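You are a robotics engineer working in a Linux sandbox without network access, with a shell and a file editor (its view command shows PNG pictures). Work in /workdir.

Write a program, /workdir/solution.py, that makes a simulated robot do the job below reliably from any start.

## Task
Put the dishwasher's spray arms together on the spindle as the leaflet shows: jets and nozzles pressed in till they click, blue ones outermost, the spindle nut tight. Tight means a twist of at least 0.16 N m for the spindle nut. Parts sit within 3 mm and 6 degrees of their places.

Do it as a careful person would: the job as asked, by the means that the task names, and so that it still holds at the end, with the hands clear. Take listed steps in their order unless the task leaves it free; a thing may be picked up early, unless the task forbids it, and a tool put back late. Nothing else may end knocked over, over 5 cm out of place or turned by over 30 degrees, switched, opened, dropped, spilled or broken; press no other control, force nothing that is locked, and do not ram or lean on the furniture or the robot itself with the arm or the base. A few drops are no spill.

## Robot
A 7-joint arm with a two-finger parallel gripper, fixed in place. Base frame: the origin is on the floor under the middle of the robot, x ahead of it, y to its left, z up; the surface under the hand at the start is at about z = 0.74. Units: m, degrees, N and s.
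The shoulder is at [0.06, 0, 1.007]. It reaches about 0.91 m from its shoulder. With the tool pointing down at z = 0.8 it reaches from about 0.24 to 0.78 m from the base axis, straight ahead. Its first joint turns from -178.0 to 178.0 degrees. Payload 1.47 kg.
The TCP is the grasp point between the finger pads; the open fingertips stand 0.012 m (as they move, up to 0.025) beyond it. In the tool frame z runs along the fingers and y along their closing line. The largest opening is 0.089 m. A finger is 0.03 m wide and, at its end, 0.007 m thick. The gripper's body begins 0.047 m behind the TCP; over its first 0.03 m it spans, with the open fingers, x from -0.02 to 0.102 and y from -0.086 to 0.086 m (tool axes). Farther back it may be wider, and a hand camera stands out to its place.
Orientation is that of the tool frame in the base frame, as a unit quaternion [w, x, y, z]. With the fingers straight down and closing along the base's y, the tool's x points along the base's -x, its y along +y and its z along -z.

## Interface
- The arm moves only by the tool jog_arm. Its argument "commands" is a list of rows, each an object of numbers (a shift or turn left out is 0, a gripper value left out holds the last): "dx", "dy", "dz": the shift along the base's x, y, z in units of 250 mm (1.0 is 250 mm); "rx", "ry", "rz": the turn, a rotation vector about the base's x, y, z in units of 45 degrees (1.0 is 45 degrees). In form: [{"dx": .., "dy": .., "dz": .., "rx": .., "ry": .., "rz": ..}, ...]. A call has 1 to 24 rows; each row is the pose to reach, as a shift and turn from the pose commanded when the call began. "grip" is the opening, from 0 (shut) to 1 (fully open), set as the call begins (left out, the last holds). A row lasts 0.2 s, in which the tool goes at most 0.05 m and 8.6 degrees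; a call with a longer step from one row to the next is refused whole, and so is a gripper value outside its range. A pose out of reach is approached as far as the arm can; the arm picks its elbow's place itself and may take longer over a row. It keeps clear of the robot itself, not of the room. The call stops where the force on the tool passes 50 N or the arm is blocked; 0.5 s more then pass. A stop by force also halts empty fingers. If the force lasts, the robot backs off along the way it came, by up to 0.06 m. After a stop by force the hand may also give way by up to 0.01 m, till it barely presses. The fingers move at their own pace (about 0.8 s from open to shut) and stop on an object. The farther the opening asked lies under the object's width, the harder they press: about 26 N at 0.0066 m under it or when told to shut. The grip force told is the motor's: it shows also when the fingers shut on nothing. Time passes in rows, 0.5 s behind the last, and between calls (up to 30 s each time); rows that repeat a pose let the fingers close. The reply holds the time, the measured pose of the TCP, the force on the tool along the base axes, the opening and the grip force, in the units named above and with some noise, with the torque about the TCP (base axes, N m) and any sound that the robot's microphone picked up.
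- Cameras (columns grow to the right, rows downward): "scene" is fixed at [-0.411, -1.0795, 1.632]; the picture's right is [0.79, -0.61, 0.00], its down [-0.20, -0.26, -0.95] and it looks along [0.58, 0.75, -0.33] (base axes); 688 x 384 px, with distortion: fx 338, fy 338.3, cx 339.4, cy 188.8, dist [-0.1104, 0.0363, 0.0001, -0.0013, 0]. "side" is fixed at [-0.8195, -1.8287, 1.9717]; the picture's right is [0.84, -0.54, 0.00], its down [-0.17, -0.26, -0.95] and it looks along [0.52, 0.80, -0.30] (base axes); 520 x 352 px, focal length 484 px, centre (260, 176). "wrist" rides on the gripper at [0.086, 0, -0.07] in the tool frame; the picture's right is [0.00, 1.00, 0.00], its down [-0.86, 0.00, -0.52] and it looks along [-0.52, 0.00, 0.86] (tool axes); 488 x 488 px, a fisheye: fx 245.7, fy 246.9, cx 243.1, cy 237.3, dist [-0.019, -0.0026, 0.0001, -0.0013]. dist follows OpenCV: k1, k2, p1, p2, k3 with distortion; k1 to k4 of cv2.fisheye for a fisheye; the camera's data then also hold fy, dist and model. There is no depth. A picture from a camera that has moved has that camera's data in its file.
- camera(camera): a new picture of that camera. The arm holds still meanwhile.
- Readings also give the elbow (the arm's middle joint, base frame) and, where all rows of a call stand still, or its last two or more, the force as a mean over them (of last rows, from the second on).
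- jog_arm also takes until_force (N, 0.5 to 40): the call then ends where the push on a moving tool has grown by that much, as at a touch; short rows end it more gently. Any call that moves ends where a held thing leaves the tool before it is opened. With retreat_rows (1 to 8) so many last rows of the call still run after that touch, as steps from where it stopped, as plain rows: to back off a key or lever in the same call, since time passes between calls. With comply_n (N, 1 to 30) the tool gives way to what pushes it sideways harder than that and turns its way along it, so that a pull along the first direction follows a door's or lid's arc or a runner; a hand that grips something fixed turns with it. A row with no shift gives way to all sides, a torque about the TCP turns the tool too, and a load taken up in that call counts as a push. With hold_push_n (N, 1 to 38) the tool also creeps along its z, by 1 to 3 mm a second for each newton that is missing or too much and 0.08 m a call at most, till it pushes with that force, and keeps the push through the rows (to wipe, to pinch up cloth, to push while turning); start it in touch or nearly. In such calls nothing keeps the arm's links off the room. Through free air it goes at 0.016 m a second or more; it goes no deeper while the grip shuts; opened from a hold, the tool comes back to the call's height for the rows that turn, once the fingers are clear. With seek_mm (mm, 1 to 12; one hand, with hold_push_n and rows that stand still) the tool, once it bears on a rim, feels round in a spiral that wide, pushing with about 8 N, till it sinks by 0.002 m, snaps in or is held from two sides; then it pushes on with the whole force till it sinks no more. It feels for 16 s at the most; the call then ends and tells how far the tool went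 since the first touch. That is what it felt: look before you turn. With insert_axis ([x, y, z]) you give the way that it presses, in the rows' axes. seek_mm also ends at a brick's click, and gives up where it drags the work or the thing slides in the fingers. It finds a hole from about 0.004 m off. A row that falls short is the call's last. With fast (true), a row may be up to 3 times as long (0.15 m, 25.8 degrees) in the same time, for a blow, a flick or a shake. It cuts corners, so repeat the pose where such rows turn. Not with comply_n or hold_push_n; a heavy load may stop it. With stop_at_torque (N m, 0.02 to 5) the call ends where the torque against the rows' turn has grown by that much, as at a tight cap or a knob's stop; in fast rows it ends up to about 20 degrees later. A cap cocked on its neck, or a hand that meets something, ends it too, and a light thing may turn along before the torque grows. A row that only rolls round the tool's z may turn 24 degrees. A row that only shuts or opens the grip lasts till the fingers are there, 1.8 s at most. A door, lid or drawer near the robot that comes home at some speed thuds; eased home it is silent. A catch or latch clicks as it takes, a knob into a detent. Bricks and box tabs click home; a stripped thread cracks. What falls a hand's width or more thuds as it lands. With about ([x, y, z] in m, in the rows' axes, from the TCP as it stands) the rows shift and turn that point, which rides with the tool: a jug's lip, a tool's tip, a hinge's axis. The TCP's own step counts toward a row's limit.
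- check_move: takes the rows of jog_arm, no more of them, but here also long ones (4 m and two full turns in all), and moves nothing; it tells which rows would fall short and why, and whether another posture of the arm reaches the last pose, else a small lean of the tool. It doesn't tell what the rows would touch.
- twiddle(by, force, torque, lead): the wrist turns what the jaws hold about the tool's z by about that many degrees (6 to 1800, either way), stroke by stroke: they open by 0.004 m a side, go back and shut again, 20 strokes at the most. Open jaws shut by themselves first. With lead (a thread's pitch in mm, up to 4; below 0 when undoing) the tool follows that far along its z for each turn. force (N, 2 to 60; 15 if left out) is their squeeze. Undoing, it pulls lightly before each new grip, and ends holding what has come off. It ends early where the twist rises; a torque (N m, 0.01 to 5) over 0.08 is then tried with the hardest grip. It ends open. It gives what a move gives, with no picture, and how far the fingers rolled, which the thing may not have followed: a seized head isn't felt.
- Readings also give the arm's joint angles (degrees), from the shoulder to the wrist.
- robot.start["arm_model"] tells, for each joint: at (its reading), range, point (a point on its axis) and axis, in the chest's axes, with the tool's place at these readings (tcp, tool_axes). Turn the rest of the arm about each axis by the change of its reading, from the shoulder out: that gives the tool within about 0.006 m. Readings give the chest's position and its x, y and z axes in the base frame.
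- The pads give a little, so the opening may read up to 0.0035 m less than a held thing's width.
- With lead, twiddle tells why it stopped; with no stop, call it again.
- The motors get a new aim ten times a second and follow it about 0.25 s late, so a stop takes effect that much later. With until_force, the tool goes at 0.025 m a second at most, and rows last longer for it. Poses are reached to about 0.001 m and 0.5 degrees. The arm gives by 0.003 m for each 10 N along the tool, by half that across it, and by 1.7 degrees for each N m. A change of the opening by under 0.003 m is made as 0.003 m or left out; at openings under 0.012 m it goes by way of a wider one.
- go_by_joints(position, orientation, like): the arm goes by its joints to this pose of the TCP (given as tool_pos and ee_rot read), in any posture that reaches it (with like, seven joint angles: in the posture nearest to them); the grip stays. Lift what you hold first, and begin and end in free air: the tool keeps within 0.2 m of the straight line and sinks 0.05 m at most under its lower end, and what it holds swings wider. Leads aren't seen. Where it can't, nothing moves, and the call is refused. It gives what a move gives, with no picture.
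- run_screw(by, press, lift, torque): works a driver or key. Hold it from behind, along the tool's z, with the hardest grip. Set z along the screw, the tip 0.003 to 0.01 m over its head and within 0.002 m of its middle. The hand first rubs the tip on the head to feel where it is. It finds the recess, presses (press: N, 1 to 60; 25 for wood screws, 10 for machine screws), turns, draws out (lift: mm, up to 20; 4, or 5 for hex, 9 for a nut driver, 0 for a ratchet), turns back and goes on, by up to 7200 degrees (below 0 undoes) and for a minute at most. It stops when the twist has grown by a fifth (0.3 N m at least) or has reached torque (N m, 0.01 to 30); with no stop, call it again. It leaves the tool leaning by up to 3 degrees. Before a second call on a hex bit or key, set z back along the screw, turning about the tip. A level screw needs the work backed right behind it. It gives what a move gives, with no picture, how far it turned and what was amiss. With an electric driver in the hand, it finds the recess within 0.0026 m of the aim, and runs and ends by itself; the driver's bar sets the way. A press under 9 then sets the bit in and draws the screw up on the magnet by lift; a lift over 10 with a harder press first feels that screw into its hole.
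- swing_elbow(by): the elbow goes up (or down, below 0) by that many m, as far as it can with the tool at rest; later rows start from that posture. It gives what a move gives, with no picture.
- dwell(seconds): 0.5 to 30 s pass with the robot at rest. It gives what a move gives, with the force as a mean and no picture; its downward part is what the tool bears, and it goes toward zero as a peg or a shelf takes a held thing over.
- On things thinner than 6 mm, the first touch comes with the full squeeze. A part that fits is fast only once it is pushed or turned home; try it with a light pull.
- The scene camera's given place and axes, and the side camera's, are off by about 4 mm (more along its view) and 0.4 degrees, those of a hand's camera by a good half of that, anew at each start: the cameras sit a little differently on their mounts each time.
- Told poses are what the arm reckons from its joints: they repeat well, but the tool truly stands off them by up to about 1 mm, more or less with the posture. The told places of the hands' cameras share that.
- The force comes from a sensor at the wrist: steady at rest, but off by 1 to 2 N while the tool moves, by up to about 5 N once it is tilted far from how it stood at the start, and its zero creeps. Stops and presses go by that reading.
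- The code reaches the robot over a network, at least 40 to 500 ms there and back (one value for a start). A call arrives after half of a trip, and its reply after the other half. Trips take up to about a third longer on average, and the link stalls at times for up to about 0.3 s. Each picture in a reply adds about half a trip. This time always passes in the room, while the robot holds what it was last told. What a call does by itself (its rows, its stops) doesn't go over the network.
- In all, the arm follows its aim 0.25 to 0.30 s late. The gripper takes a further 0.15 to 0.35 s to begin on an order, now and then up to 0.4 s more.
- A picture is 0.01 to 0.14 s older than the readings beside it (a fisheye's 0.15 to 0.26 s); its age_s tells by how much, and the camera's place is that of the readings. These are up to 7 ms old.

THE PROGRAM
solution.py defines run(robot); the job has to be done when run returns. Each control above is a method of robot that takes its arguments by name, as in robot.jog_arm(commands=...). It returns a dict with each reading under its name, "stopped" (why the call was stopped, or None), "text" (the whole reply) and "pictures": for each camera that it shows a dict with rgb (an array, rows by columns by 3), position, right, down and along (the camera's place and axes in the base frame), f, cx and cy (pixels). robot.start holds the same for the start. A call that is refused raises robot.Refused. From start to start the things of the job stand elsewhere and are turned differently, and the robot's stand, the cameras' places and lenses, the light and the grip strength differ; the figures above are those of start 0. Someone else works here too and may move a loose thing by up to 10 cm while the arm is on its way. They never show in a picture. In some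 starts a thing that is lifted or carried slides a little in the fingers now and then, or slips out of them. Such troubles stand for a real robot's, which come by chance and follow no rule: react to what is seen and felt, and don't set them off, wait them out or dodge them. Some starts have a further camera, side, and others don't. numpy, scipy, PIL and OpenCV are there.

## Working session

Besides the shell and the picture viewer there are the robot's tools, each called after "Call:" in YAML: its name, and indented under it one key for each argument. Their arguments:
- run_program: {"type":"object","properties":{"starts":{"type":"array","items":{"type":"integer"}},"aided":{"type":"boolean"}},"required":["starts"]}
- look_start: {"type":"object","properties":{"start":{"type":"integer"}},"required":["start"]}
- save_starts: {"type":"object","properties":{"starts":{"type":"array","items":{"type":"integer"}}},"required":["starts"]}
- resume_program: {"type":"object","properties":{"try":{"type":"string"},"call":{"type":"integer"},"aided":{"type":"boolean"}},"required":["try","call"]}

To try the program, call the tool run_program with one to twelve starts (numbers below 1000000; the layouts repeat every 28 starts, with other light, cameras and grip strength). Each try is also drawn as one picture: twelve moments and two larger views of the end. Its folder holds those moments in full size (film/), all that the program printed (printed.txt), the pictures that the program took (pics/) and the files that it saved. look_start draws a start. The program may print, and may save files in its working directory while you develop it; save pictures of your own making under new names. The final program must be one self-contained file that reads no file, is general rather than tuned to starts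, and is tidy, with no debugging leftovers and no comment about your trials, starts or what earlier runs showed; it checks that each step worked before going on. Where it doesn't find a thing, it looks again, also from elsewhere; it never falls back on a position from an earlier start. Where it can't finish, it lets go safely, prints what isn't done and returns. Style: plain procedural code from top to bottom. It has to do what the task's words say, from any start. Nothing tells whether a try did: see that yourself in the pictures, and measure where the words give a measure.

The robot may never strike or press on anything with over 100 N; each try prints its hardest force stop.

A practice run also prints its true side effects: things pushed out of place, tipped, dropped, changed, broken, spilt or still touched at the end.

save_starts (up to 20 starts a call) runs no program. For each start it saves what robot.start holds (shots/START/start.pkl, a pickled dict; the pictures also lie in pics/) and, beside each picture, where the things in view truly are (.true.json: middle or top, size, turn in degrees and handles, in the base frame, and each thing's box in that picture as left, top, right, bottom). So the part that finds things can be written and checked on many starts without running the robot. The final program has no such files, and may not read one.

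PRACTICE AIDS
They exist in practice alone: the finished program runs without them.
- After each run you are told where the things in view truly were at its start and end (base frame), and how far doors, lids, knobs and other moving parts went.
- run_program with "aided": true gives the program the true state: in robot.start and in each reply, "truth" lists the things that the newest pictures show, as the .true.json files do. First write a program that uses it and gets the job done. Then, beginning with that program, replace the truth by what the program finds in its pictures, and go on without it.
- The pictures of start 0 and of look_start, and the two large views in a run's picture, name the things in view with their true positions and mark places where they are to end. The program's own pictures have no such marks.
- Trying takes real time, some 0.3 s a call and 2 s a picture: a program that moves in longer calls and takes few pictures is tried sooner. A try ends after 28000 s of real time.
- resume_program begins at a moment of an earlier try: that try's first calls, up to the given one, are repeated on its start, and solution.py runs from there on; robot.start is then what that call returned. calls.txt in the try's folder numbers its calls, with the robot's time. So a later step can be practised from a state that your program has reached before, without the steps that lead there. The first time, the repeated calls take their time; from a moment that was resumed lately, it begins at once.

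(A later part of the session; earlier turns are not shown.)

View /workdir/tmp/a.png

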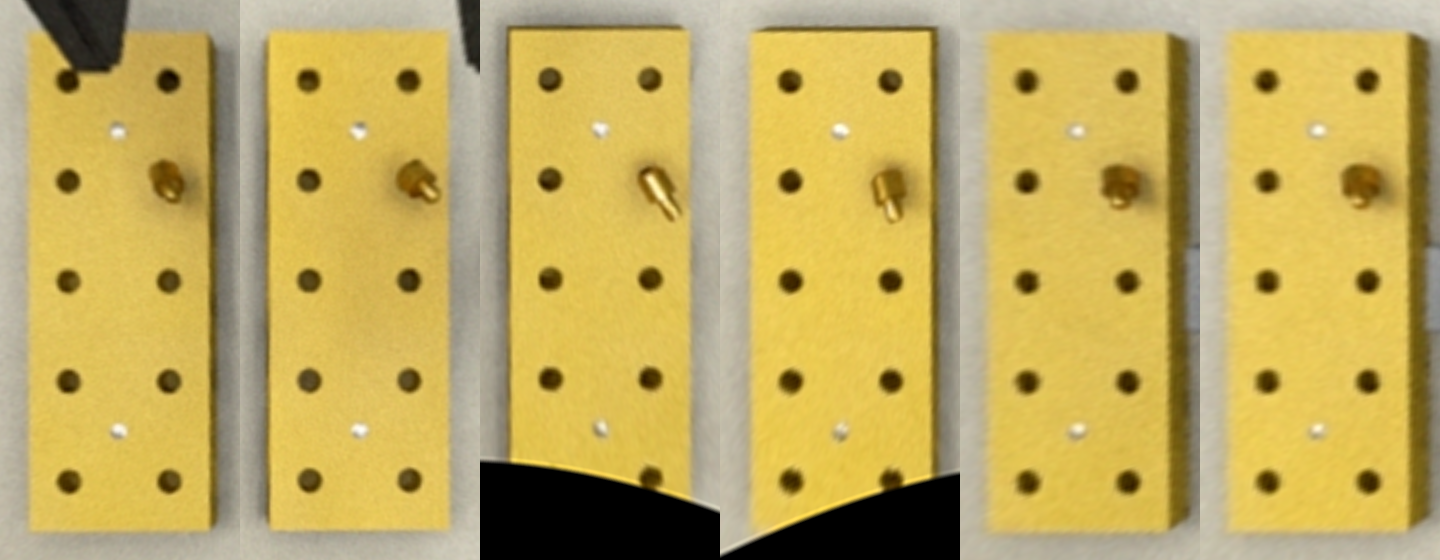

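```bash
cd /workdir && wc -l src/*.py && cat src/a_head.py src/b_arm.py src/c_world.py
```

```text
   72 src/a_head.py
   70 src/b_arm.py
   90 src/c_world.py
  112 src/d_fit.py
   54 src/e_shapes.py
  217 src/f_see.py
  186 src/g_move.py
  173 src/h_plan.py
  202 src/i_survey.py
  660 src/j_job.py
 1836 total
"""Assembles the dishwasher's spray arms on their spindle, guided by the wrist camera and the wrist's force."""
import itertools

import cv2
import numpy as np
from scipy import ndimage
from scipy.spatial.transform import Rotation

MM = 0.001
TABLE = 0.74
EYE3 = np.eye(3)
X, Y, Z = EYE3


class Trouble(Exception):
    """A step that did not work out."""


class Refusal(Trouble):
    """An order that the robot did not take, or could not follow to its end."""


# ---------------------------------------------------------------- geometry

def unit(v):
    return v / np.maximum(np.linalg.norm(v, axis=-1, keepdims=True), 1e-12)


def norm(v):
    return np.linalg.norm(v, axis=-1)


def rot(axis, degrees):
    """Rotation matrices about the x (0), y (1) or z (2) axis."""
    angle = np.radians(np.asarray(degrees, float))
    i, j = (axis + 1) % 3, (axis + 2) % 3
    R = np.zeros(angle.shape + (3, 3))
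    R[..., axis, axis] = 1
    R[..., i, i] = R[..., j, j] = np.cos(angle)
    R[..., j, i], R[..., i, j] = np.sin(angle), -np.sin(angle)
    return R


def turned(vector):
    return Rotation.from_rotvec(vector, degrees=True).as_matrix()


def turn_of(R):
    return Rotation.from_matrix(R).as_rotvec(degrees=True)


def heading(v):
    return float(np.degrees(np.arctan2(v[1], v[0])))


def angle_between(a, b):
    return float(np.degrees(np.arccos(np.clip(unit(a) @ unit(b), -1, 1))))


def wrapped(degrees):
    return (degrees + 180) % 360 - 180


def tool(yaw, pitch=0.0, roll=0.0):
    """The tool pointing down with its camera toward yaw; pitch leans the fingers that way too."""
    return rot(2, yaw) @ rot(0, roll) @ rot(1, 180 - pitch) @ rot(2, 180)


def lying(yaw, tilt=0.0):
    """A jet on its side with its stem toward yaw, raised by tilt."""
    return rot(2, yaw) @ rot(1, -90 - tilt)


# ---------------------------------------------------------------- the arm's joints

SHOULDER = np.array([0.06, 0, 1.007])
UPPER_ARM, FOREARM, HAND = np.array([[0.0525, 0, 0.293], [-0.0775, 0, 0.3425], [-0.076, 0, 0.2468]])
LOWEST, HIGHEST = np.array([[-175, -116, -175, -3, -175, -95, -175], [175, 118, 175, 181, 175, 178, 175]])


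def forward(q):
    """The TCP, the tool's axes and balls' centres along the forearm, for joint angles q."""
    upper = rot(2, q[..., 0]) @ rot(1, q[..., 1]) @ rot(2, q[..., 2])
    fore = upper @ rot(1, q[..., 3])
    hand = fore @ rot(2, q[..., 4]) @ rot(1, q[..., 5])
    elbow = SHOULDER + upper @ UPPER_ARM
    wrist = elbow + fore @ FOREARM
    back, across = -0.07 * fore[..., 2], 0.05 * hand[..., 1]
    links = [wrist, wrist + across, wrist - across, wrist + back, wrist + 2 * back, wrist + 3 * back, (wrist + 3 * back + elbow) / 2, elbow]
    return wrist + hand @ HAND, hand @ rot(2, q[..., 6] + 180), np.stack(links, -2)


def postures(p, R):
    """All joint angles that reach a pose, with the last joint taken in small steps."""
    q7 = np.arange(-171.0, 172, 3)
    hand = R @ rot(2, -q7 - 180)
    span = p - hand @ HAND - SHOULDER
    a, b = norm(UPPER_ARM), norm(FOREARM)
    cosine = (norm(span) ** 2 - a * a - b * b) / (2 * a * b)
    q4 = np.degrees(np.arccos(np.clip(cosine, -1, 1)) + np.arctan2(UPPER_ARM[0], UPPER_ARM[2]) - np.arctan2(FOREARM[0], FOREARM[2]))
    bend = rot(1, q4)
    chord, n = unit(UPPER_ARM + bend @ FOREARM), unit(span)
    own = np.stack([chord, np.cross(Y, chord), np.broadcast_to(Y, chord.shape)], -1)
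    fore = np.einsum('nij,ni->nj', own, bend[:, :, 2])
    along = np.sum(hand[:, :, 1] * n, 1)
    u = unit(hand[:, :, 1] - along[:, None] * n)
    k = -fore[:, 0] * along / (fore[:, 1] * np.sqrt(np.maximum(1 - along ** 2, 1e-12)) + 1e-15)
    found = []
    for side in (1, -1):
        m = k[:, None] * u + side * np.sqrt(np.maximum(1 - k * k, 0))[:, None] * np.cross(n, u)
        upper = np.stack([n, m, np.cross(n, m)], -1) @ own.transpose(0, 2, 1)
        rest = (upper @ bend).transpose(0, 2, 1) @ hand
        for s in (1, -1):
            q = np.degrees([np.arctan2(s * upper[:, 1, 2], s * upper[:, 0, 2]), s * np.arccos(np.clip(upper[:, 2, 2], -1, 1)),
                            np.arctan2(s * upper[:, 2, 1], -s * upper[:, 2, 0]), np.radians(q4),
                            np.arctan2(-rest[:, 0, 1], rest[:, 1, 1]), np.arctan2(-rest[:, 2, 0], rest[:, 2, 2]), np.radians(q7)])
            found.append(q.T[(np.abs(cosine) < 1) & (np.abs(k) < 1)])
    q = np.concatenate(found)
    return q[np.all((q > LOWEST) & (q < HIGHEST), 1)]


def arm_gap(q, among):
    return clearance(forward(q)[2], np.array([50, 45, 45, 55, 55, 55, 60, 70]) * MM, among)


def best_posture(p, R, among, near=None, pull=1 / 150):
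    """The posture for a pose that keeps best clear of joint limits, straight joints and the room, and its strain."""
    q = postures(p, R)
    if not len(q):
        return None, np.inf
    room = np.minimum(q - LOWEST, HIGHEST - q)
    room[:, 3] = np.minimum(q[:, 3] + 2, room[:, 3] + 15)
    strain = (np.sum((np.maximum(45 - room, 0) / 20) ** 2, 1) + (np.maximum(30 - np.abs(q[:, 5]), 0) / 12) ** 2
              + (np.maximum(50 - q[:, 3], 0) / 8) ** 2 + (q[:, 2] / 70) ** 2 + (q[:, 0] / 120) ** 2 + 1.5 * (q[:, 5] < 0)
              + (np.minimum(forward(q)[2][:, -1, 0] - 0.03, 0) / 0.025) ** 2)
    detour = np.zeros(len(q)) if near is None else norm(q - near) * pull
    few = np.argsort(strain + detour)[:30]
    q, strain, detour = q[few], strain[few], detour[few]
    strain = strain + (np.maximum(0.035 - arm_gap(q, among), 0) / 0.007) ** 2
    best = (strain + detour).argmin()
    return q[best], float(strain[best])


# ---------------------------------------------------------------- what stands where

WORLD = {}
WIDEST = 0.0888


def tip_of(width):
    """How far the fingertips stand beyond the TCP at this opening."""
    return np.sqrt(0.055 ** 2 - (width / 2 - 0.009) ** 2) - 0.030


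def corners(low, high):
    return np.array([[x, y, z] for x in (low[0], high[0]) for y in (low[1], high[1]) for z in (low[2], high[2])])


def block(centre, half, R=EYE3):
    return np.array(centre, float), R, np.array(half, float), 0.0


def drum(p, R, radius, bottom, top):
    return p + R[:, 2] * (top + bottom) / 2, R, np.array([0, 0, (top - bottom) / 2]), radius


def hull_of(solid, margin=0.0):
    centre, R, half, radius = solid
    half = half + margin
    if radius:
        return centre + np.vstack([circle(s * half[2] * Z, radius + margin, 16)[:, :3] for s in (1, -1)]) @ R.T
    return centre + corners(-half, half) @ R.T


def solids_of(part):
    kind, p, R = part['kind'], part['p'], part['R']
    if kind in ARMS:
        arm = ARMS[kind]
        body = block(p + R[:, 2] * arm['deck'] * MM / 2, np.array([arm['reach'], arm['side'] + 0.5, arm['deck'] / 2]) * MM, R)
        heads = [drum(p + R @ hole, R, 0.009, 0, 0.014) for hole in part.get('filled', ())]
        return [body, drum(p, R, arm['hub'] * MM, 0, arm['top'] * MM)] + heads
    profile = PROFILES[kind]
    return [drum(p, R, max(r0, r1) * MM, h0 * MM, h1 * MM) for (r0, h0), (r1, h1) in zip(profile, profile[1:]) if h1 > h0]


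def solids(without=()):
    """Everything that the hand has to keep clear of."""
    parts = [part for part in WORLD['parts'] if not any(part is other for other in without)]
    return [*WORLD['fixed'].values(), *WORLD['strange'], *(solid for part in parts for solid in solids_of(part))]


def clearance(points, radii, among):
    """The least gap between sets of balls and the given solids, as far as it is under some centimetres."""
    least = np.full(points.shape[:-2], 0.05)
    low, high = points.reshape(-1, 3).min(0), points.reshape(-1, 3).max(0)
    for centre, R, half, radius in among:
        if np.any(np.maximum(low - centre, centre - high) - np.abs(R) @ half > radius + np.max(radii) + 0.05):
            continue
        d = np.abs((points - centre) @ R) - half
        flat = np.hypot(np.maximum(d[..., 0], 0), np.maximum(d[..., 1], 0)) + np.minimum(np.maximum(d[..., 0], d[..., 1]), 0) - radius
        gap = np.hypot(np.maximum(flat, 0), np.maximum(d[..., 2], 0)) + np.minimum(np.maximum(flat, d[..., 2]), 0)
        least = np.minimum(least, (gap - radii).min(-1))
    return least


def hand_balls(width):
    """Balls that fill the hand, as x, y, z and radius in the tool's frame; the bulky parts with some room to spare."""
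    tip, half, balls = tip_of(width) / MM, width / 2 / MM, []
    for s in (1, -1):
        balls += [(x, s * (half + 3.5), tip - z, 3.5) for x in np.linspace(-12.5, 12.5, 6) for z in (3.5, 8, 13, 19, 26, 33)]
        balls += [(x, s * (half + y), tip - 0.5, 0.5) for x in (-15, 15) for y in (0.5, 6.5)]
        balls += [(x * (13 - r), s * (half + y), tip - z, r) for x in (-1, 0, 1) for y, z, r in ((7, 7, 4.2), (7, 14, 6.5), (8, 24, 8), (9, 34, 9))]
        balls += [(x, s * (half + y), tip - z, r) for x in (-8, 0, 8) for y, z, r in ((11, 46, 11), (25, 61, 13))]
        balls += [(0, s * (half + 27), tip - 75, 18)] + [(x, s * (0.85 * half + 39), tip - 80, 10) for x in (-10, 10)]
        balls += [(-50, s * 12, z, 7) for z in (-83, -97, -111)]
    balls += [(x, y, -55, 10) for x in (-12, 12, 22) for y in (-12, 0, 12)]
    balls += [(0, y, -66, 25) for y in (-40, -20, 0, 20, 40)] + [(0, y, -93, 36) for y in (-25, 0, 25)]
    balls += [(0, 0, -125, 47), (0, 0, -160, 52), (0, 0, -200, 52), (0, 0, -245, 56), (90, 0, -78, 30), (60, 0, -105, 24), (-38, 0, -97, 19)]
    return np.array(balls) * MM


def part_balls(part):
    balls = []
    for centre, R, half, radius in solids_of(part):
        size = radius or half[1]
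        balls += [np.r_[centre + x * R[:, 0], size] for x in np.linspace(-1, 1, int(half[0] / 0.008) + 1) * max(half[0] - size, 0)]
    return np.array(balls)


def hand_gap(p, R, balls, among):
    return clearance(p[..., None, :] + balls[:, :3] @ np.swapaxes(R, -1, -2), balls[:, 3], among)
```

```bash
cd /workdir && cat src/d_fit.py src/e_shapes.py src/f_see.py
```

```text
# ---------------------------------------------------------------- the camera

def project(view, points):
    x, y, z = np.moveaxis((points - view['eye']) @ view['axes'].T, -1, 0)
    r = np.hypot(x, y) + 1e-12
    t = np.arctan2(r, z)
    k, tt = view['dist'], t * t
    scale = t * (1 + tt * (k[0] + tt * (k[1] + tt * (k[2] + tt * k[3])))) / r
    return np.stack([view['cx'] + view['f'] * scale * x, view['cy'] + view['fy'] * scale * y], -1)


def sample(image, pixels, method=cv2.INTER_LINEAR):
    return cv2.remap(image, pixels.astype(np.float32), None, method)


def circle(centre, radius, count=24):
    """Points of a level circle, each with its tangent."""
    spokes = rot(2, np.arange(count) * 360 / count)
    return np.hstack([centre + radius * spokes[:, :, 0], spokes[:, :, 1]])


def stroke(a, b, count):
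    """Points of a straight edge, each with its tangent."""
    a, b = np.array(a, float), np.array(b, float)
    along = (np.arange(count)[:, None] + 0.5) / count
    return np.hstack([a + along * (b - a), np.tile(unit(b - a), (count, 1))])


def outline(kind, eye):
    """The edges of a part that show from eye, in the part's own frame."""
    if kind in WIRES:
        return WIRES[kind]
    profile, rims = np.array(PROFILES[kind]) * MM, np.array(RIMS.get(kind, ())) * MM
    edges = [circle(h * Z, r, 24 if r < 0.02 else 48) for r, h in profile]
    for (r0, h0), (r1, h1) in zip(profile, profile[1:]):
        graze = (r0 + (r1 - r0) * (eye[2] - h0) / max(h1 - h0, 1e-9)) / max(norm(eye[:2]), 1e-9)
        if h1 > h0 and abs(graze) < 1:
            for side in (1, -1):
                spoke = rot(2, heading(eye) + side * np.degrees(np.arccos(graze)))[:, 0]
                edges.append(stroke(r0 * spoke + h0 * Z, r1 * spoke + h1 * Z, min(int((h1 - h0) / 0.0015) + 1, 20)))

    def meets(points, distances):
        ray = points[:, None, :3] + unit(eye - points[:, :3])[:, None] * distances[:, None]
        girth = np.interp(ray[..., 2], profile[:, 1] + 1e-8 * np.arange(len(profile)), profile[:, 0], 0, 0)
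        return (norm(ray[..., :2]) < girth - 1e-5).any(1)

    edges = np.vstack(edges)
    edges = np.vstack([edges[~meets(edges, -np.geomspace(1e-4, 0.003, 6))]]
                      + [circle(h * Z, r, 24 if r < 0.02 else 48) for r, h in rims if eye[2] > h + 0.02])
    return edges[~meets(edges, np.geomspace(1e-4, 0.15, 50))]


def find_edges(view, edges, reach):
    """For each expected edge point the nearest clear edge in the picture: its place, normal and weight."""
    pixels = project(view, edges[:, :3])
    along = unit(project(view, edges[:, :3] + 1e-4 * edges[:, 3:]) - pixels)
    normal = along[:, ::-1] * [1, -1]
    steps = np.arange(-reach - 0.75, reach + 0.76, 0.25)
    grid = pixels[:, None] + steps[:, None] * normal[:, None]
    colour = sum(sample(view['rgb'], grid + s * along[:, None], cv2.INTER_CUBIC) for s in (-0.7, 0, 0.7)) / 3
    slope, steps = norm(colour[:, 4:] - colour[:, :-4]), steps[3:-3]
    before, here, after = slope[:, :-2], slope[:, 1:-1], slope[:, 2:]
    merit = here * (here >= before) * (here > after) * np.exp(-0.7 * (steps / reach) ** 2)
    best = np.arange(len(edges)), merit.argmax(1)
    offset = steps[best[1]] + np.clip((before - after) / (8 * (before - 2 * here + after) - 1e-9), -0.2, 0.2)[best]
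    weight = np.clip((here[best] - 4) / 14, 0, 1) * (merit[best] > 0)
    seen = sample(view['clear'], pixels[None])[0] > 0.99
    return pixels + offset[:, None] * normal, normal, weight * seen, seen


def shifts(size, *directions):
    return [np.r_[size * np.asarray(d, float), 0, 0, 0] for d in directions]


def turns(size, *axes):
    return [np.r_[0, 0, 0, size * np.asarray(a, float)] for a in axes]


def fit(kind, p, R, views, freedoms, reaches=(3, 2, 1.5, 1.5)):
    """Moves a part's outline onto the pictures' edges, along freedoms that are scaled to their likely size.

    Returns the pose and the share of the outline that the pictures bear out.
    """
    basis, x = np.array(freedoms), np.zeros(len(freedoms))

    def placed(amounts):
        move = amounts @ basis
        return p + move[:3], turned(move[3:]) @ R

    def misses(amounts):
        at, turn = placed(amounts)
        return np.concatenate([np.sum((project(v, at + own @ turn.T) - spot) * normal, 1) for v, own, spot, normal in found])

    for reach in reaches:
        at, turn = placed(x)
        found, weights, seen = [], [], 0
        for view in views:
            own = outline(kind, (view['eye'] - at) @ turn)
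            spot, normal, weight, shown = find_edges(view, np.hstack([at + own[:, :3] @ turn.T, own[:, 3:] @ turn.T]), reach)
            found.append((view, own[:, :3], spot, normal))
            weights.append(weight)
            seen += shown.sum()
        weights, miss = np.concatenate(weights), misses(x)
        slopes = np.stack([(misses(x + 0.01 * e) - miss) / 0.01 for e in np.eye(len(x))], 1)
        step = np.zeros(len(x))
        for spread in (0.7, 0.4, 0.25, 0.2, 0.2):
            trust = weights / (1 + ((miss + slopes @ step) / (spread * reach)) ** 2) ** 2 / 0.5 ** 2
            step = -np.linalg.solve(slopes.T * trust @ slopes + np.eye(len(x)), slopes.T * trust @ miss + x)
        x = x + step
    return *placed(x), float(weights @ (np.abs(miss + slopes @ step) < 0.7) / max(seen, 12))


# ---------------------------------------------------------------- the shapes (mm, upright, from the face that they seat on)

JET = [(3.4, -10), (4.8, -8.3), (4.8, 0), (9, 0), (9, 12), (7, 14)]
PROFILES = {
    'grey jet': JET,
    'blue jet': JET,
    'nozzle': [(2.5, -10), (3.8, -8.3), (3.8, 0), (7.5, 0), (7.5, 11), (5.5, 13)],
    'ring': [(18, 0), (18, 10)],
    'spacer': [(12, 0), (12, 24)],
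    'nut': [(16, 0), (16, 18)],
    'spindle': [(45, 0), (45, 7), (20, 7), (20, 35), (6, 35), (6, 112), (4, 112), (4, 126)],
}
RIMS = {'ring': [(18, 10), (6.7, 10)], 'spacer': [(12, 24), (6.7, 24)], 'nut': [(4.5, 18)],
        'grey jet': [(7, 14), (2.2, 14)], 'blue jet': [(7, 14), (2.2, 14)], 'nozzle': [(5.5, 13), (1.8, 13)],
        'spindle': [(45, 7), (20, 35), (4, 126)]}
PLUGS = ('grey jet', 'blue jet', 'nozzle')
ARMS = {
    'wide arm': dict(reach=180, side=18, deck=18, hub=17, top=24, bore=5.15, holes=(50, 100, 150), rings=(150,), head=(7, 14), tips=0.07),
    'narrow arm': dict(reach=155, side=12, deck=14, hub=11, top=18, bore=4.2, holes=(60, 125), rings=(), head=(5.5, 13), tips=0.097),
}
COUNTS = {'ring': 1, 'wide arm': 1, 'grey jet': 4, 'blue jet': 2, 'spacer': 1, 'narrow arm': 1, 'nozzle': 4, 'nut': 1}
RACK_HOLES = [np.array([x, y, 16]) * MM for x in range(-100, 101, 50) for y in (-25, 25)]


def in_metres(edges):
    return np.vstack(edges) * [MM, MM, MM, 1, 1, 1]


def frame(x, y, z, long, short):
    return ([stroke([-x, s * y, z], [x, s * y, z], long) for s in (1, -1)]
            + [stroke([s * x, -y, z], [s * x, y, z], short) for s in (1, -1)])


def holes_of(kind):
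    return [np.array([side * x, 0, ARMS[kind]['deck']]) * MM for x in ARMS[kind]['holes'] for side in (1, -1)]


def arm_edges(kind, filled=()):
    """The edges on top of an arm, with a head in place of each hole that is filled."""
    arm = ARMS[kind]
    edges = frame(arm['reach'] - 12, arm['side'], arm['deck'], 50, 10) + [circle(arm['top'] * Z, r) for r in (arm['hub'], 6.7)]
    for hole in holes_of(kind):
        radius, height = arm['head'] if any(norm(hole - other) < MM for other in filled) else (arm['bore'], 0)
        edges += [circle(hole / MM + height * Z, radius)] + [circle(hole / MM, 12.4)] * (round(abs(hole[0]) / MM) in arm['rings'])
    return in_metres(edges)


WIRES = {kind: arm_edges(kind) for kind in ARMS}
WIRES['rack'] = in_metres(frame(125, 45, 16, 50, 20) + [circle(hole / MM, 6.1, 12) for hole in RACK_HOLES])
WIRES['foot'] = in_metres([circle(7 * Z, 45, 90)])
WIRES['leaflet foot'] = in_metres([stroke([0, -210, 4], [0, 210, 4], 100)])
WIRES['leaflet'] = in_metres([stroke([0, -200, 0], [0, 200, 0], 40)] + [stroke([0, y, 5], [0, y, 200], 40) for y in (-210, 210)])


# ---------------------------------------------------------------- pictures

CAMERA_AT = np.array([0.0857, 0, -0.0695])
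CAMERA_AXES = np.array([Y, -rot(1, -31.13)[:, 0], rot(1, -31.13)[:, 2]])


def blot(mask, view, points):
    """Blanks what the hull of the points covers in a picture."""
    hull = cv2.convexHull(np.clip(project(view, points), -2000, 2000).astype(np.float32))
    cv2.fillConvexPoly(mask, np.round(hull * 8).astype(np.int32), 0, cv2.LINE_8, 3)


def make_view(picture, p, width):
    """A wrist picture with its corrected place, and masks of what the lens and the fingers leave free."""
    R = np.array([picture['right'], picture['down'], picture['along']]).T @ CAMERA_AXES
    view = {key: picture[key] for key in ('f', 'fy', 'cx', 'cy', 'dist')}
    view.update(rgb=picture['rgb'].astype(np.float32), p=p, R=R, eye=p + R @ WORLD['eye'], axes=WORLD['axes'] @ R.T)
    rows, columns = np.indices(view['rgb'].shape[:2])
    view['open'] = ((np.hypot(columns - view['cx'], rows - view['cy']) < 250) & (rows < 380)).astype(np.float32)
    view['clear'] = view['open'].copy()
    half, tip = width / 2 / MM, tip_of(width) / MM
    for s in (1, -1):
        for low, high in (((-16, half - 1, tip - 42), (18, half + 8, tip - 1)), ((-10, half, tip - 45), (12, half + 13, tip - 14)),
                          ((-18, half - 2, -45), (20, half + 20, tip - 37)), ((-18, 5, -50), (20, half + 45, tip - 50))):
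            blot(view['clear'], view, p + corners(low, high) * [MM, s * MM, MM] @ R.T)
    for solid in solids_of(WORLD['held']) if WORLD['held'] else ():
        blot(view['clear'], view, p + hull_of(solid, 0.002) @ R.T)
    return view


def finger_edges(width):
    half, tip, edges = width / 2 / MM, tip_of(width) / MM, []
    for s in (1, -1):
        edges += [stroke([-10, s * half, tip - 1.8], [12, s * half, tip - 1.8], 14),
                  stroke([-13.9, s * half, tip - 7], [-13.9, s * half, tip - 32], 14),
                  stroke([16.5, s * (half + 6.8), tip - 4], [16.5, s * (half + 6.8), tip - 16], 12),
                  stroke([16.5, s * (half + 3.2), tip - 2.9], [16.5, s * (half + 5.8), tip - 2.9], 6)]
    return in_metres(edges)


def calibrate(views, width):
    """Finds how the camera sits on its mount, from where the open fingers show in its pictures."""
    WIRES['fingers'] = finger_edges(width)
    seen = [dict(v, eye=np.zeros(3), axes=CAMERA_AXES, clear=v['open']) for v in views]
    p, R, support = fit('fingers', -CAMERA_AT, EYE3, seen, shifts(2 * MM, X, Y, Z) + turns(0.15, X, Y, Z), (9, 7, 5, 3, 2, 1.5, 1.5))
    if support < 0.5:
        raise Trouble('the fingers do not show clearly in the wrist camera')
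    WORLD['eye'], WORLD['axes'] = -p @ R, CAMERA_AXES @ R


def level_grid(low, high, step, z):
    x, y = np.meshgrid(np.arange(low[0], high[0], step), np.arange(low[1], high[1], step), indexing='ij')
    return np.stack([x, y, np.full_like(x, z)], -1)


def worth(view, points):
    """How much a picture tells about these points: more from near by and from straight above."""
    away = view['eye'] - points
    steep = away[..., 2] / norm(away)
    return np.clip(steep - 0.45, 0, 1) * steep * (0.3 / np.maximum(norm(away), 0.15)) ** 2


def edge_field(views, grid):
    """The edges that the pictures show on a level grid, each as a complex number: its strength and twice its direction."""
    field, total = 0, 0.02
    for view in views:
        pixels = project(view, grid)
        flat = sample(view['rgb'], pixels)
        slope = cv2.Sobel(flat, -1, 0, 1) + 1j * cv2.Sobel(flat, -1, 1, 0)
        weight = worth(view, grid) * cv2.erode(sample(view['clear'], pixels), np.ones((5, 5)))
        field = field + weight * (slope ** 2).sum(2) / ((np.abs(slope) ** 2).sum(2) + 50 ** 2)
        total = total + weight
    return field / total


def search(kind, views, low, high, yaws, avoid=()):
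    """The best match of a flat outline with the edges in all the pictures, among places from low to high."""
    wire, step = WIRES[kind], 2 * MM
    rim = int(norm(wire[:, :2]).max() / step) + 2
    grid = level_grid(np.array(low) - rim * step, np.array(high) + rim * step, step, TABLE + np.median(wire[:, 2]))
    field = (edge_field(views, grid) * (clearance(grid[..., None, :], 0, avoid) > 0.004)).astype(np.complex64)
    best = (-1, None, None)
    for yaw in yaws:
        R = rot(2, yaw)
        stencil = np.zeros((2 * rim + 1, 2 * rim + 1), np.complex64)
        cells = np.round(wire[:, :3] @ R.T / step).astype(int) + rim
        np.add.at(stencil, (cells[:, 0], cells[:, 1]), -(wire[:, 3:] @ R.T @ [1, 1j, 0]) ** 2 / len(wire))
        score = sum(cv2.matchTemplate(part(field).copy(), part(stencil).copy(), cv2.TM_CCORR) for part in (np.real, np.imag))
        i, j = np.unravel_index(score.argmax(), score.shape)
        if score[i, j] > best[0]:
            best = (float(score[i, j]), np.r_[grid[i + rim, j + rim, :2], TABLE], R)
    return best


def tints(view):
    """How red, blue, brass-coloured and dark each pixel is, beside the table's own colour."""
    if 'tints' not in view:
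        logs = np.log(cv2.GaussianBlur(view['rgb'], (0, 0), 0.6) + 10)
        light = logs.mean(2)
        plain = (view['clear'] > 0) & (np.ptp(logs, axis=2) < 0.3)
        plain &= light >= np.percentile(light[plain], 30)
        r, g, b = np.moveaxis(logs - np.median(logs[plain], 0), -1, 0)
        span = int(0.05 * view['f'] / (view['eye'][2] - TABLE)) | 1
        lit = np.minimum(cv2.morphologyEx(light, cv2.MORPH_CLOSE, np.ones((span, span))), np.percentile(light[plain], 70))
        red, blue = np.clip((r - g - 0.2) / 0.3, 0, 1), np.clip((b - r - 0.33) / 0.3, 0, 1)
        brass = np.clip((g - b - 0.1) / 0.3, 0, 1) * np.clip((r - g + 0.25) / 0.15, 0, 1) * (1 - red)
        dull = np.clip((lit - light - 0.12) / 0.2, 0, 1) * (1 - np.maximum(np.maximum(red, blue), brass))
        dull *= np.clip(np.maximum((b - r) / 0.1, (lit - light - 0.4) / 0.3), 0.3, 1)
        view['tints'] = dict(red=red, blue=blue, brass=brass, dull=dull)
    return view['tints']


TINTS = {'red': ('ring',), 'blue': ('blue jet',), 'brass': ('nozzle',), 'dull': ('grey jet', 'spacer', 'nut')}
TINT_OF = {kind: tint for tint, kinds in TINTS.items() for kind in kinds}


def ways_to_rest(kind, on_rack):
    """The turns in which a part can rest on a level top, each with the offset from its middle to its origin."""
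    (_, bottom), *_, (_, top) = PROFILES[kind]
    if kind in PLUGS:
        ways = [lying(yaw) for yaw in range(0, 360, 15)] + [rot(0, 180)]
    else:
        ways = [EYE3] + [lying(yaw) for yaw in range(0, 180, 15)]
    for R in ways:
        up = (top - bottom) / 2 if abs(R[2, 2]) > 0.5 else girth(kind) / 2 / MM
        yield R, (up * Z - R[:, 2] * (top + bottom) / 2) * MM
    if on_rack and kind in PLUGS:
        yield EYE3, np.zeros(3)


def girth(kind):
    return 2 * MM * (ARMS[kind]['side'] if kind in ARMS else max(r for r, _ in PROFILES[kind]))


def cover(mask, grid, view, points):
    """Marks what the hull of the points covers of a level grid, as the picture has it."""
    ray = points - view['eye']
    ray[:, 2] = np.minimum(ray[:, 2], -0.02)
    cells = (view['eye'] + ray * (grid[0, 0, 2] - view['eye'][2]) / ray[:, 2:] - grid[0, 0])[:, 1::-1] / (grid[1, 0, 0] - grid[0, 0, 0])
    cv2.fillConvexPoly(mask, np.round(cv2.convexHull(cells.astype(np.float32)) * 8).astype(np.int32), 1, cv2.LINE_8, 3)


def silhouette(kind, p, R, view, grid):
    mask = np.zeros(grid.shape[:2], np.uint8)
    hoops = [p + circle(h * MM * Z, r * MM, 16)[:, :3] @ R.T for r, h in PROFILES[kind]]
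    for pair in zip(hoops, hoops[1:]):
        cover(mask, grid, view, np.vstack(pair))
    return mask


def top_view(view, tint, grid):
    """A tint on a level grid, and where it counts: not on the hand, nor on a big thing that has this tint too."""
    hidden, pixels = np.zeros(grid.shape[:2], np.uint8), project(view, grid)
    big = [solid for name, solid in WORLD['fixed'].items() if name != 'table' and (name != 'rack' or tint == 'brass')]
    big += [solid for part in WORLD['parts'] if part['kind'] in ARMS or part.get('mounted') for solid in solids_of(part)]
    for solid in big:
        cover(hidden, grid, view, hull_of(solid, 0.001))
    return sample(tints(view)[tint], pixels), sample(view['clear'], pixels) * (1 - hidden)


def identify(tint, spot, views):
    """The part of this tint, and its pose, whose silhouette best fills a patch of the pictures."""
    on_rack = clearance(spot[None], 0, [WORLD['fixed']['rack']]) < 0
    floor = np.r_[spot[:2], TABLE + on_rack * RACK_HOLES[0][2]]
    grid = level_grid(spot - 0.0405, spot + 0.0405, MM, floor[2] + 0.009)
    patches = [(view, *top_view(view, tint, grid)) for view in views if worth(view, spot) > 0]
    patches = [(worth(view, spot) * counts[28:53, 28:53].mean() ** 2 + 1e-6, view, ((2 * flat - 1) * counts).astype(np.float32))
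               for view, flat, counts in patches]
    patches = sorted(patches, key=lambda patch: -patch[0])[:2]
    found = []
    for kind in TINTS[tint]:
        guesses = []
        for R, offset in ways_to_rest(kind, on_rack):
            score = 0
            for share, view, patch in patches:
                inside = silhouette(kind, floor + offset, R, view, grid[9:-9, 9:-9])
                stencil = 2 * inside.astype(np.float32) - cv2.dilate(inside, np.ones((7, 7)))
                score = score + share * cv2.matchTemplate(patch, stencil, cv2.TM_CCORR) / max(np.abs(stencil).sum(), 1)
            i, j = np.unravel_index(score.argmax(), score.shape)
            guesses.append((score[i, j] / sum(patch[0] for patch in patches), floor + offset + np.array([i - 9, j - 9, 0]) * MM, R))
        for match, p, R in sorted(guesses, key=lambda guess: -guess[0])[:4]:
            if match > 0.25:
                p, R, support = fit(kind, p, R, [patch[1] for patch in patches], resting_freedoms(kind, R))
                found.append(dict(kind=kind, p=p, R=R, support=support, merit=float(match) + support))
    return max(found, key=lambda part: part['merit'], default=None)


def resting_freedoms(kind, R):
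    freedoms = shifts(3 * MM, X, Y) + shifts(0.3 * MM, Z)
    if kind in ARMS:
        return freedoms + turns(2, Z)
    return freedoms if abs(R[2, 2]) > 0.7 else freedoms + turns(10, Z) + turns(2, unit(np.cross(Z, R[:, 2])))


def middle_of(part):
    profile = PROFILES.get(part['kind'], [(0, 0)])
    return part['p'] + part['R'][:, 2] * (profile[0][1] + profile[-1][1]) / 2 * MM


def small_parts(views, low, high):
    """The rings, sleeves, nuts, jets and nozzles that lie about between two corners, surest first."""
    grid, found, parts = level_grid(low, high, 2 * MM, TABLE + 0.009), [], []
    for tint in TINTS:
        mosaic, total = 0, 0.02
        for view in views:
            flat, counts = top_view(view, tint, grid)
            mosaic, total = mosaic + flat * counts * worth(view, grid), total + counts * worth(view, grid)
        mosaic = cv2.GaussianBlur(mosaic / total, (0, 0), 4.5 if tint in ('red', 'dull') else 2.5)
        peaks = np.argwhere((mosaic == ndimage.maximum_filter(mosaic, 9)) & (mosaic > 0.18))
        found += [identify(tint, grid[i, j], views) for i, j in peaks]
    for part in sorted(filter(None, found), key=lambda part: -part['merit']):
        middle = middle_of(part)
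        if all(norm(middle - middle_of(other)) > 0.012 for other in parts) and clearance(middle[None], 0, WORLD['strange']) > -0.002:
            parts.append(part)
    return parts
```

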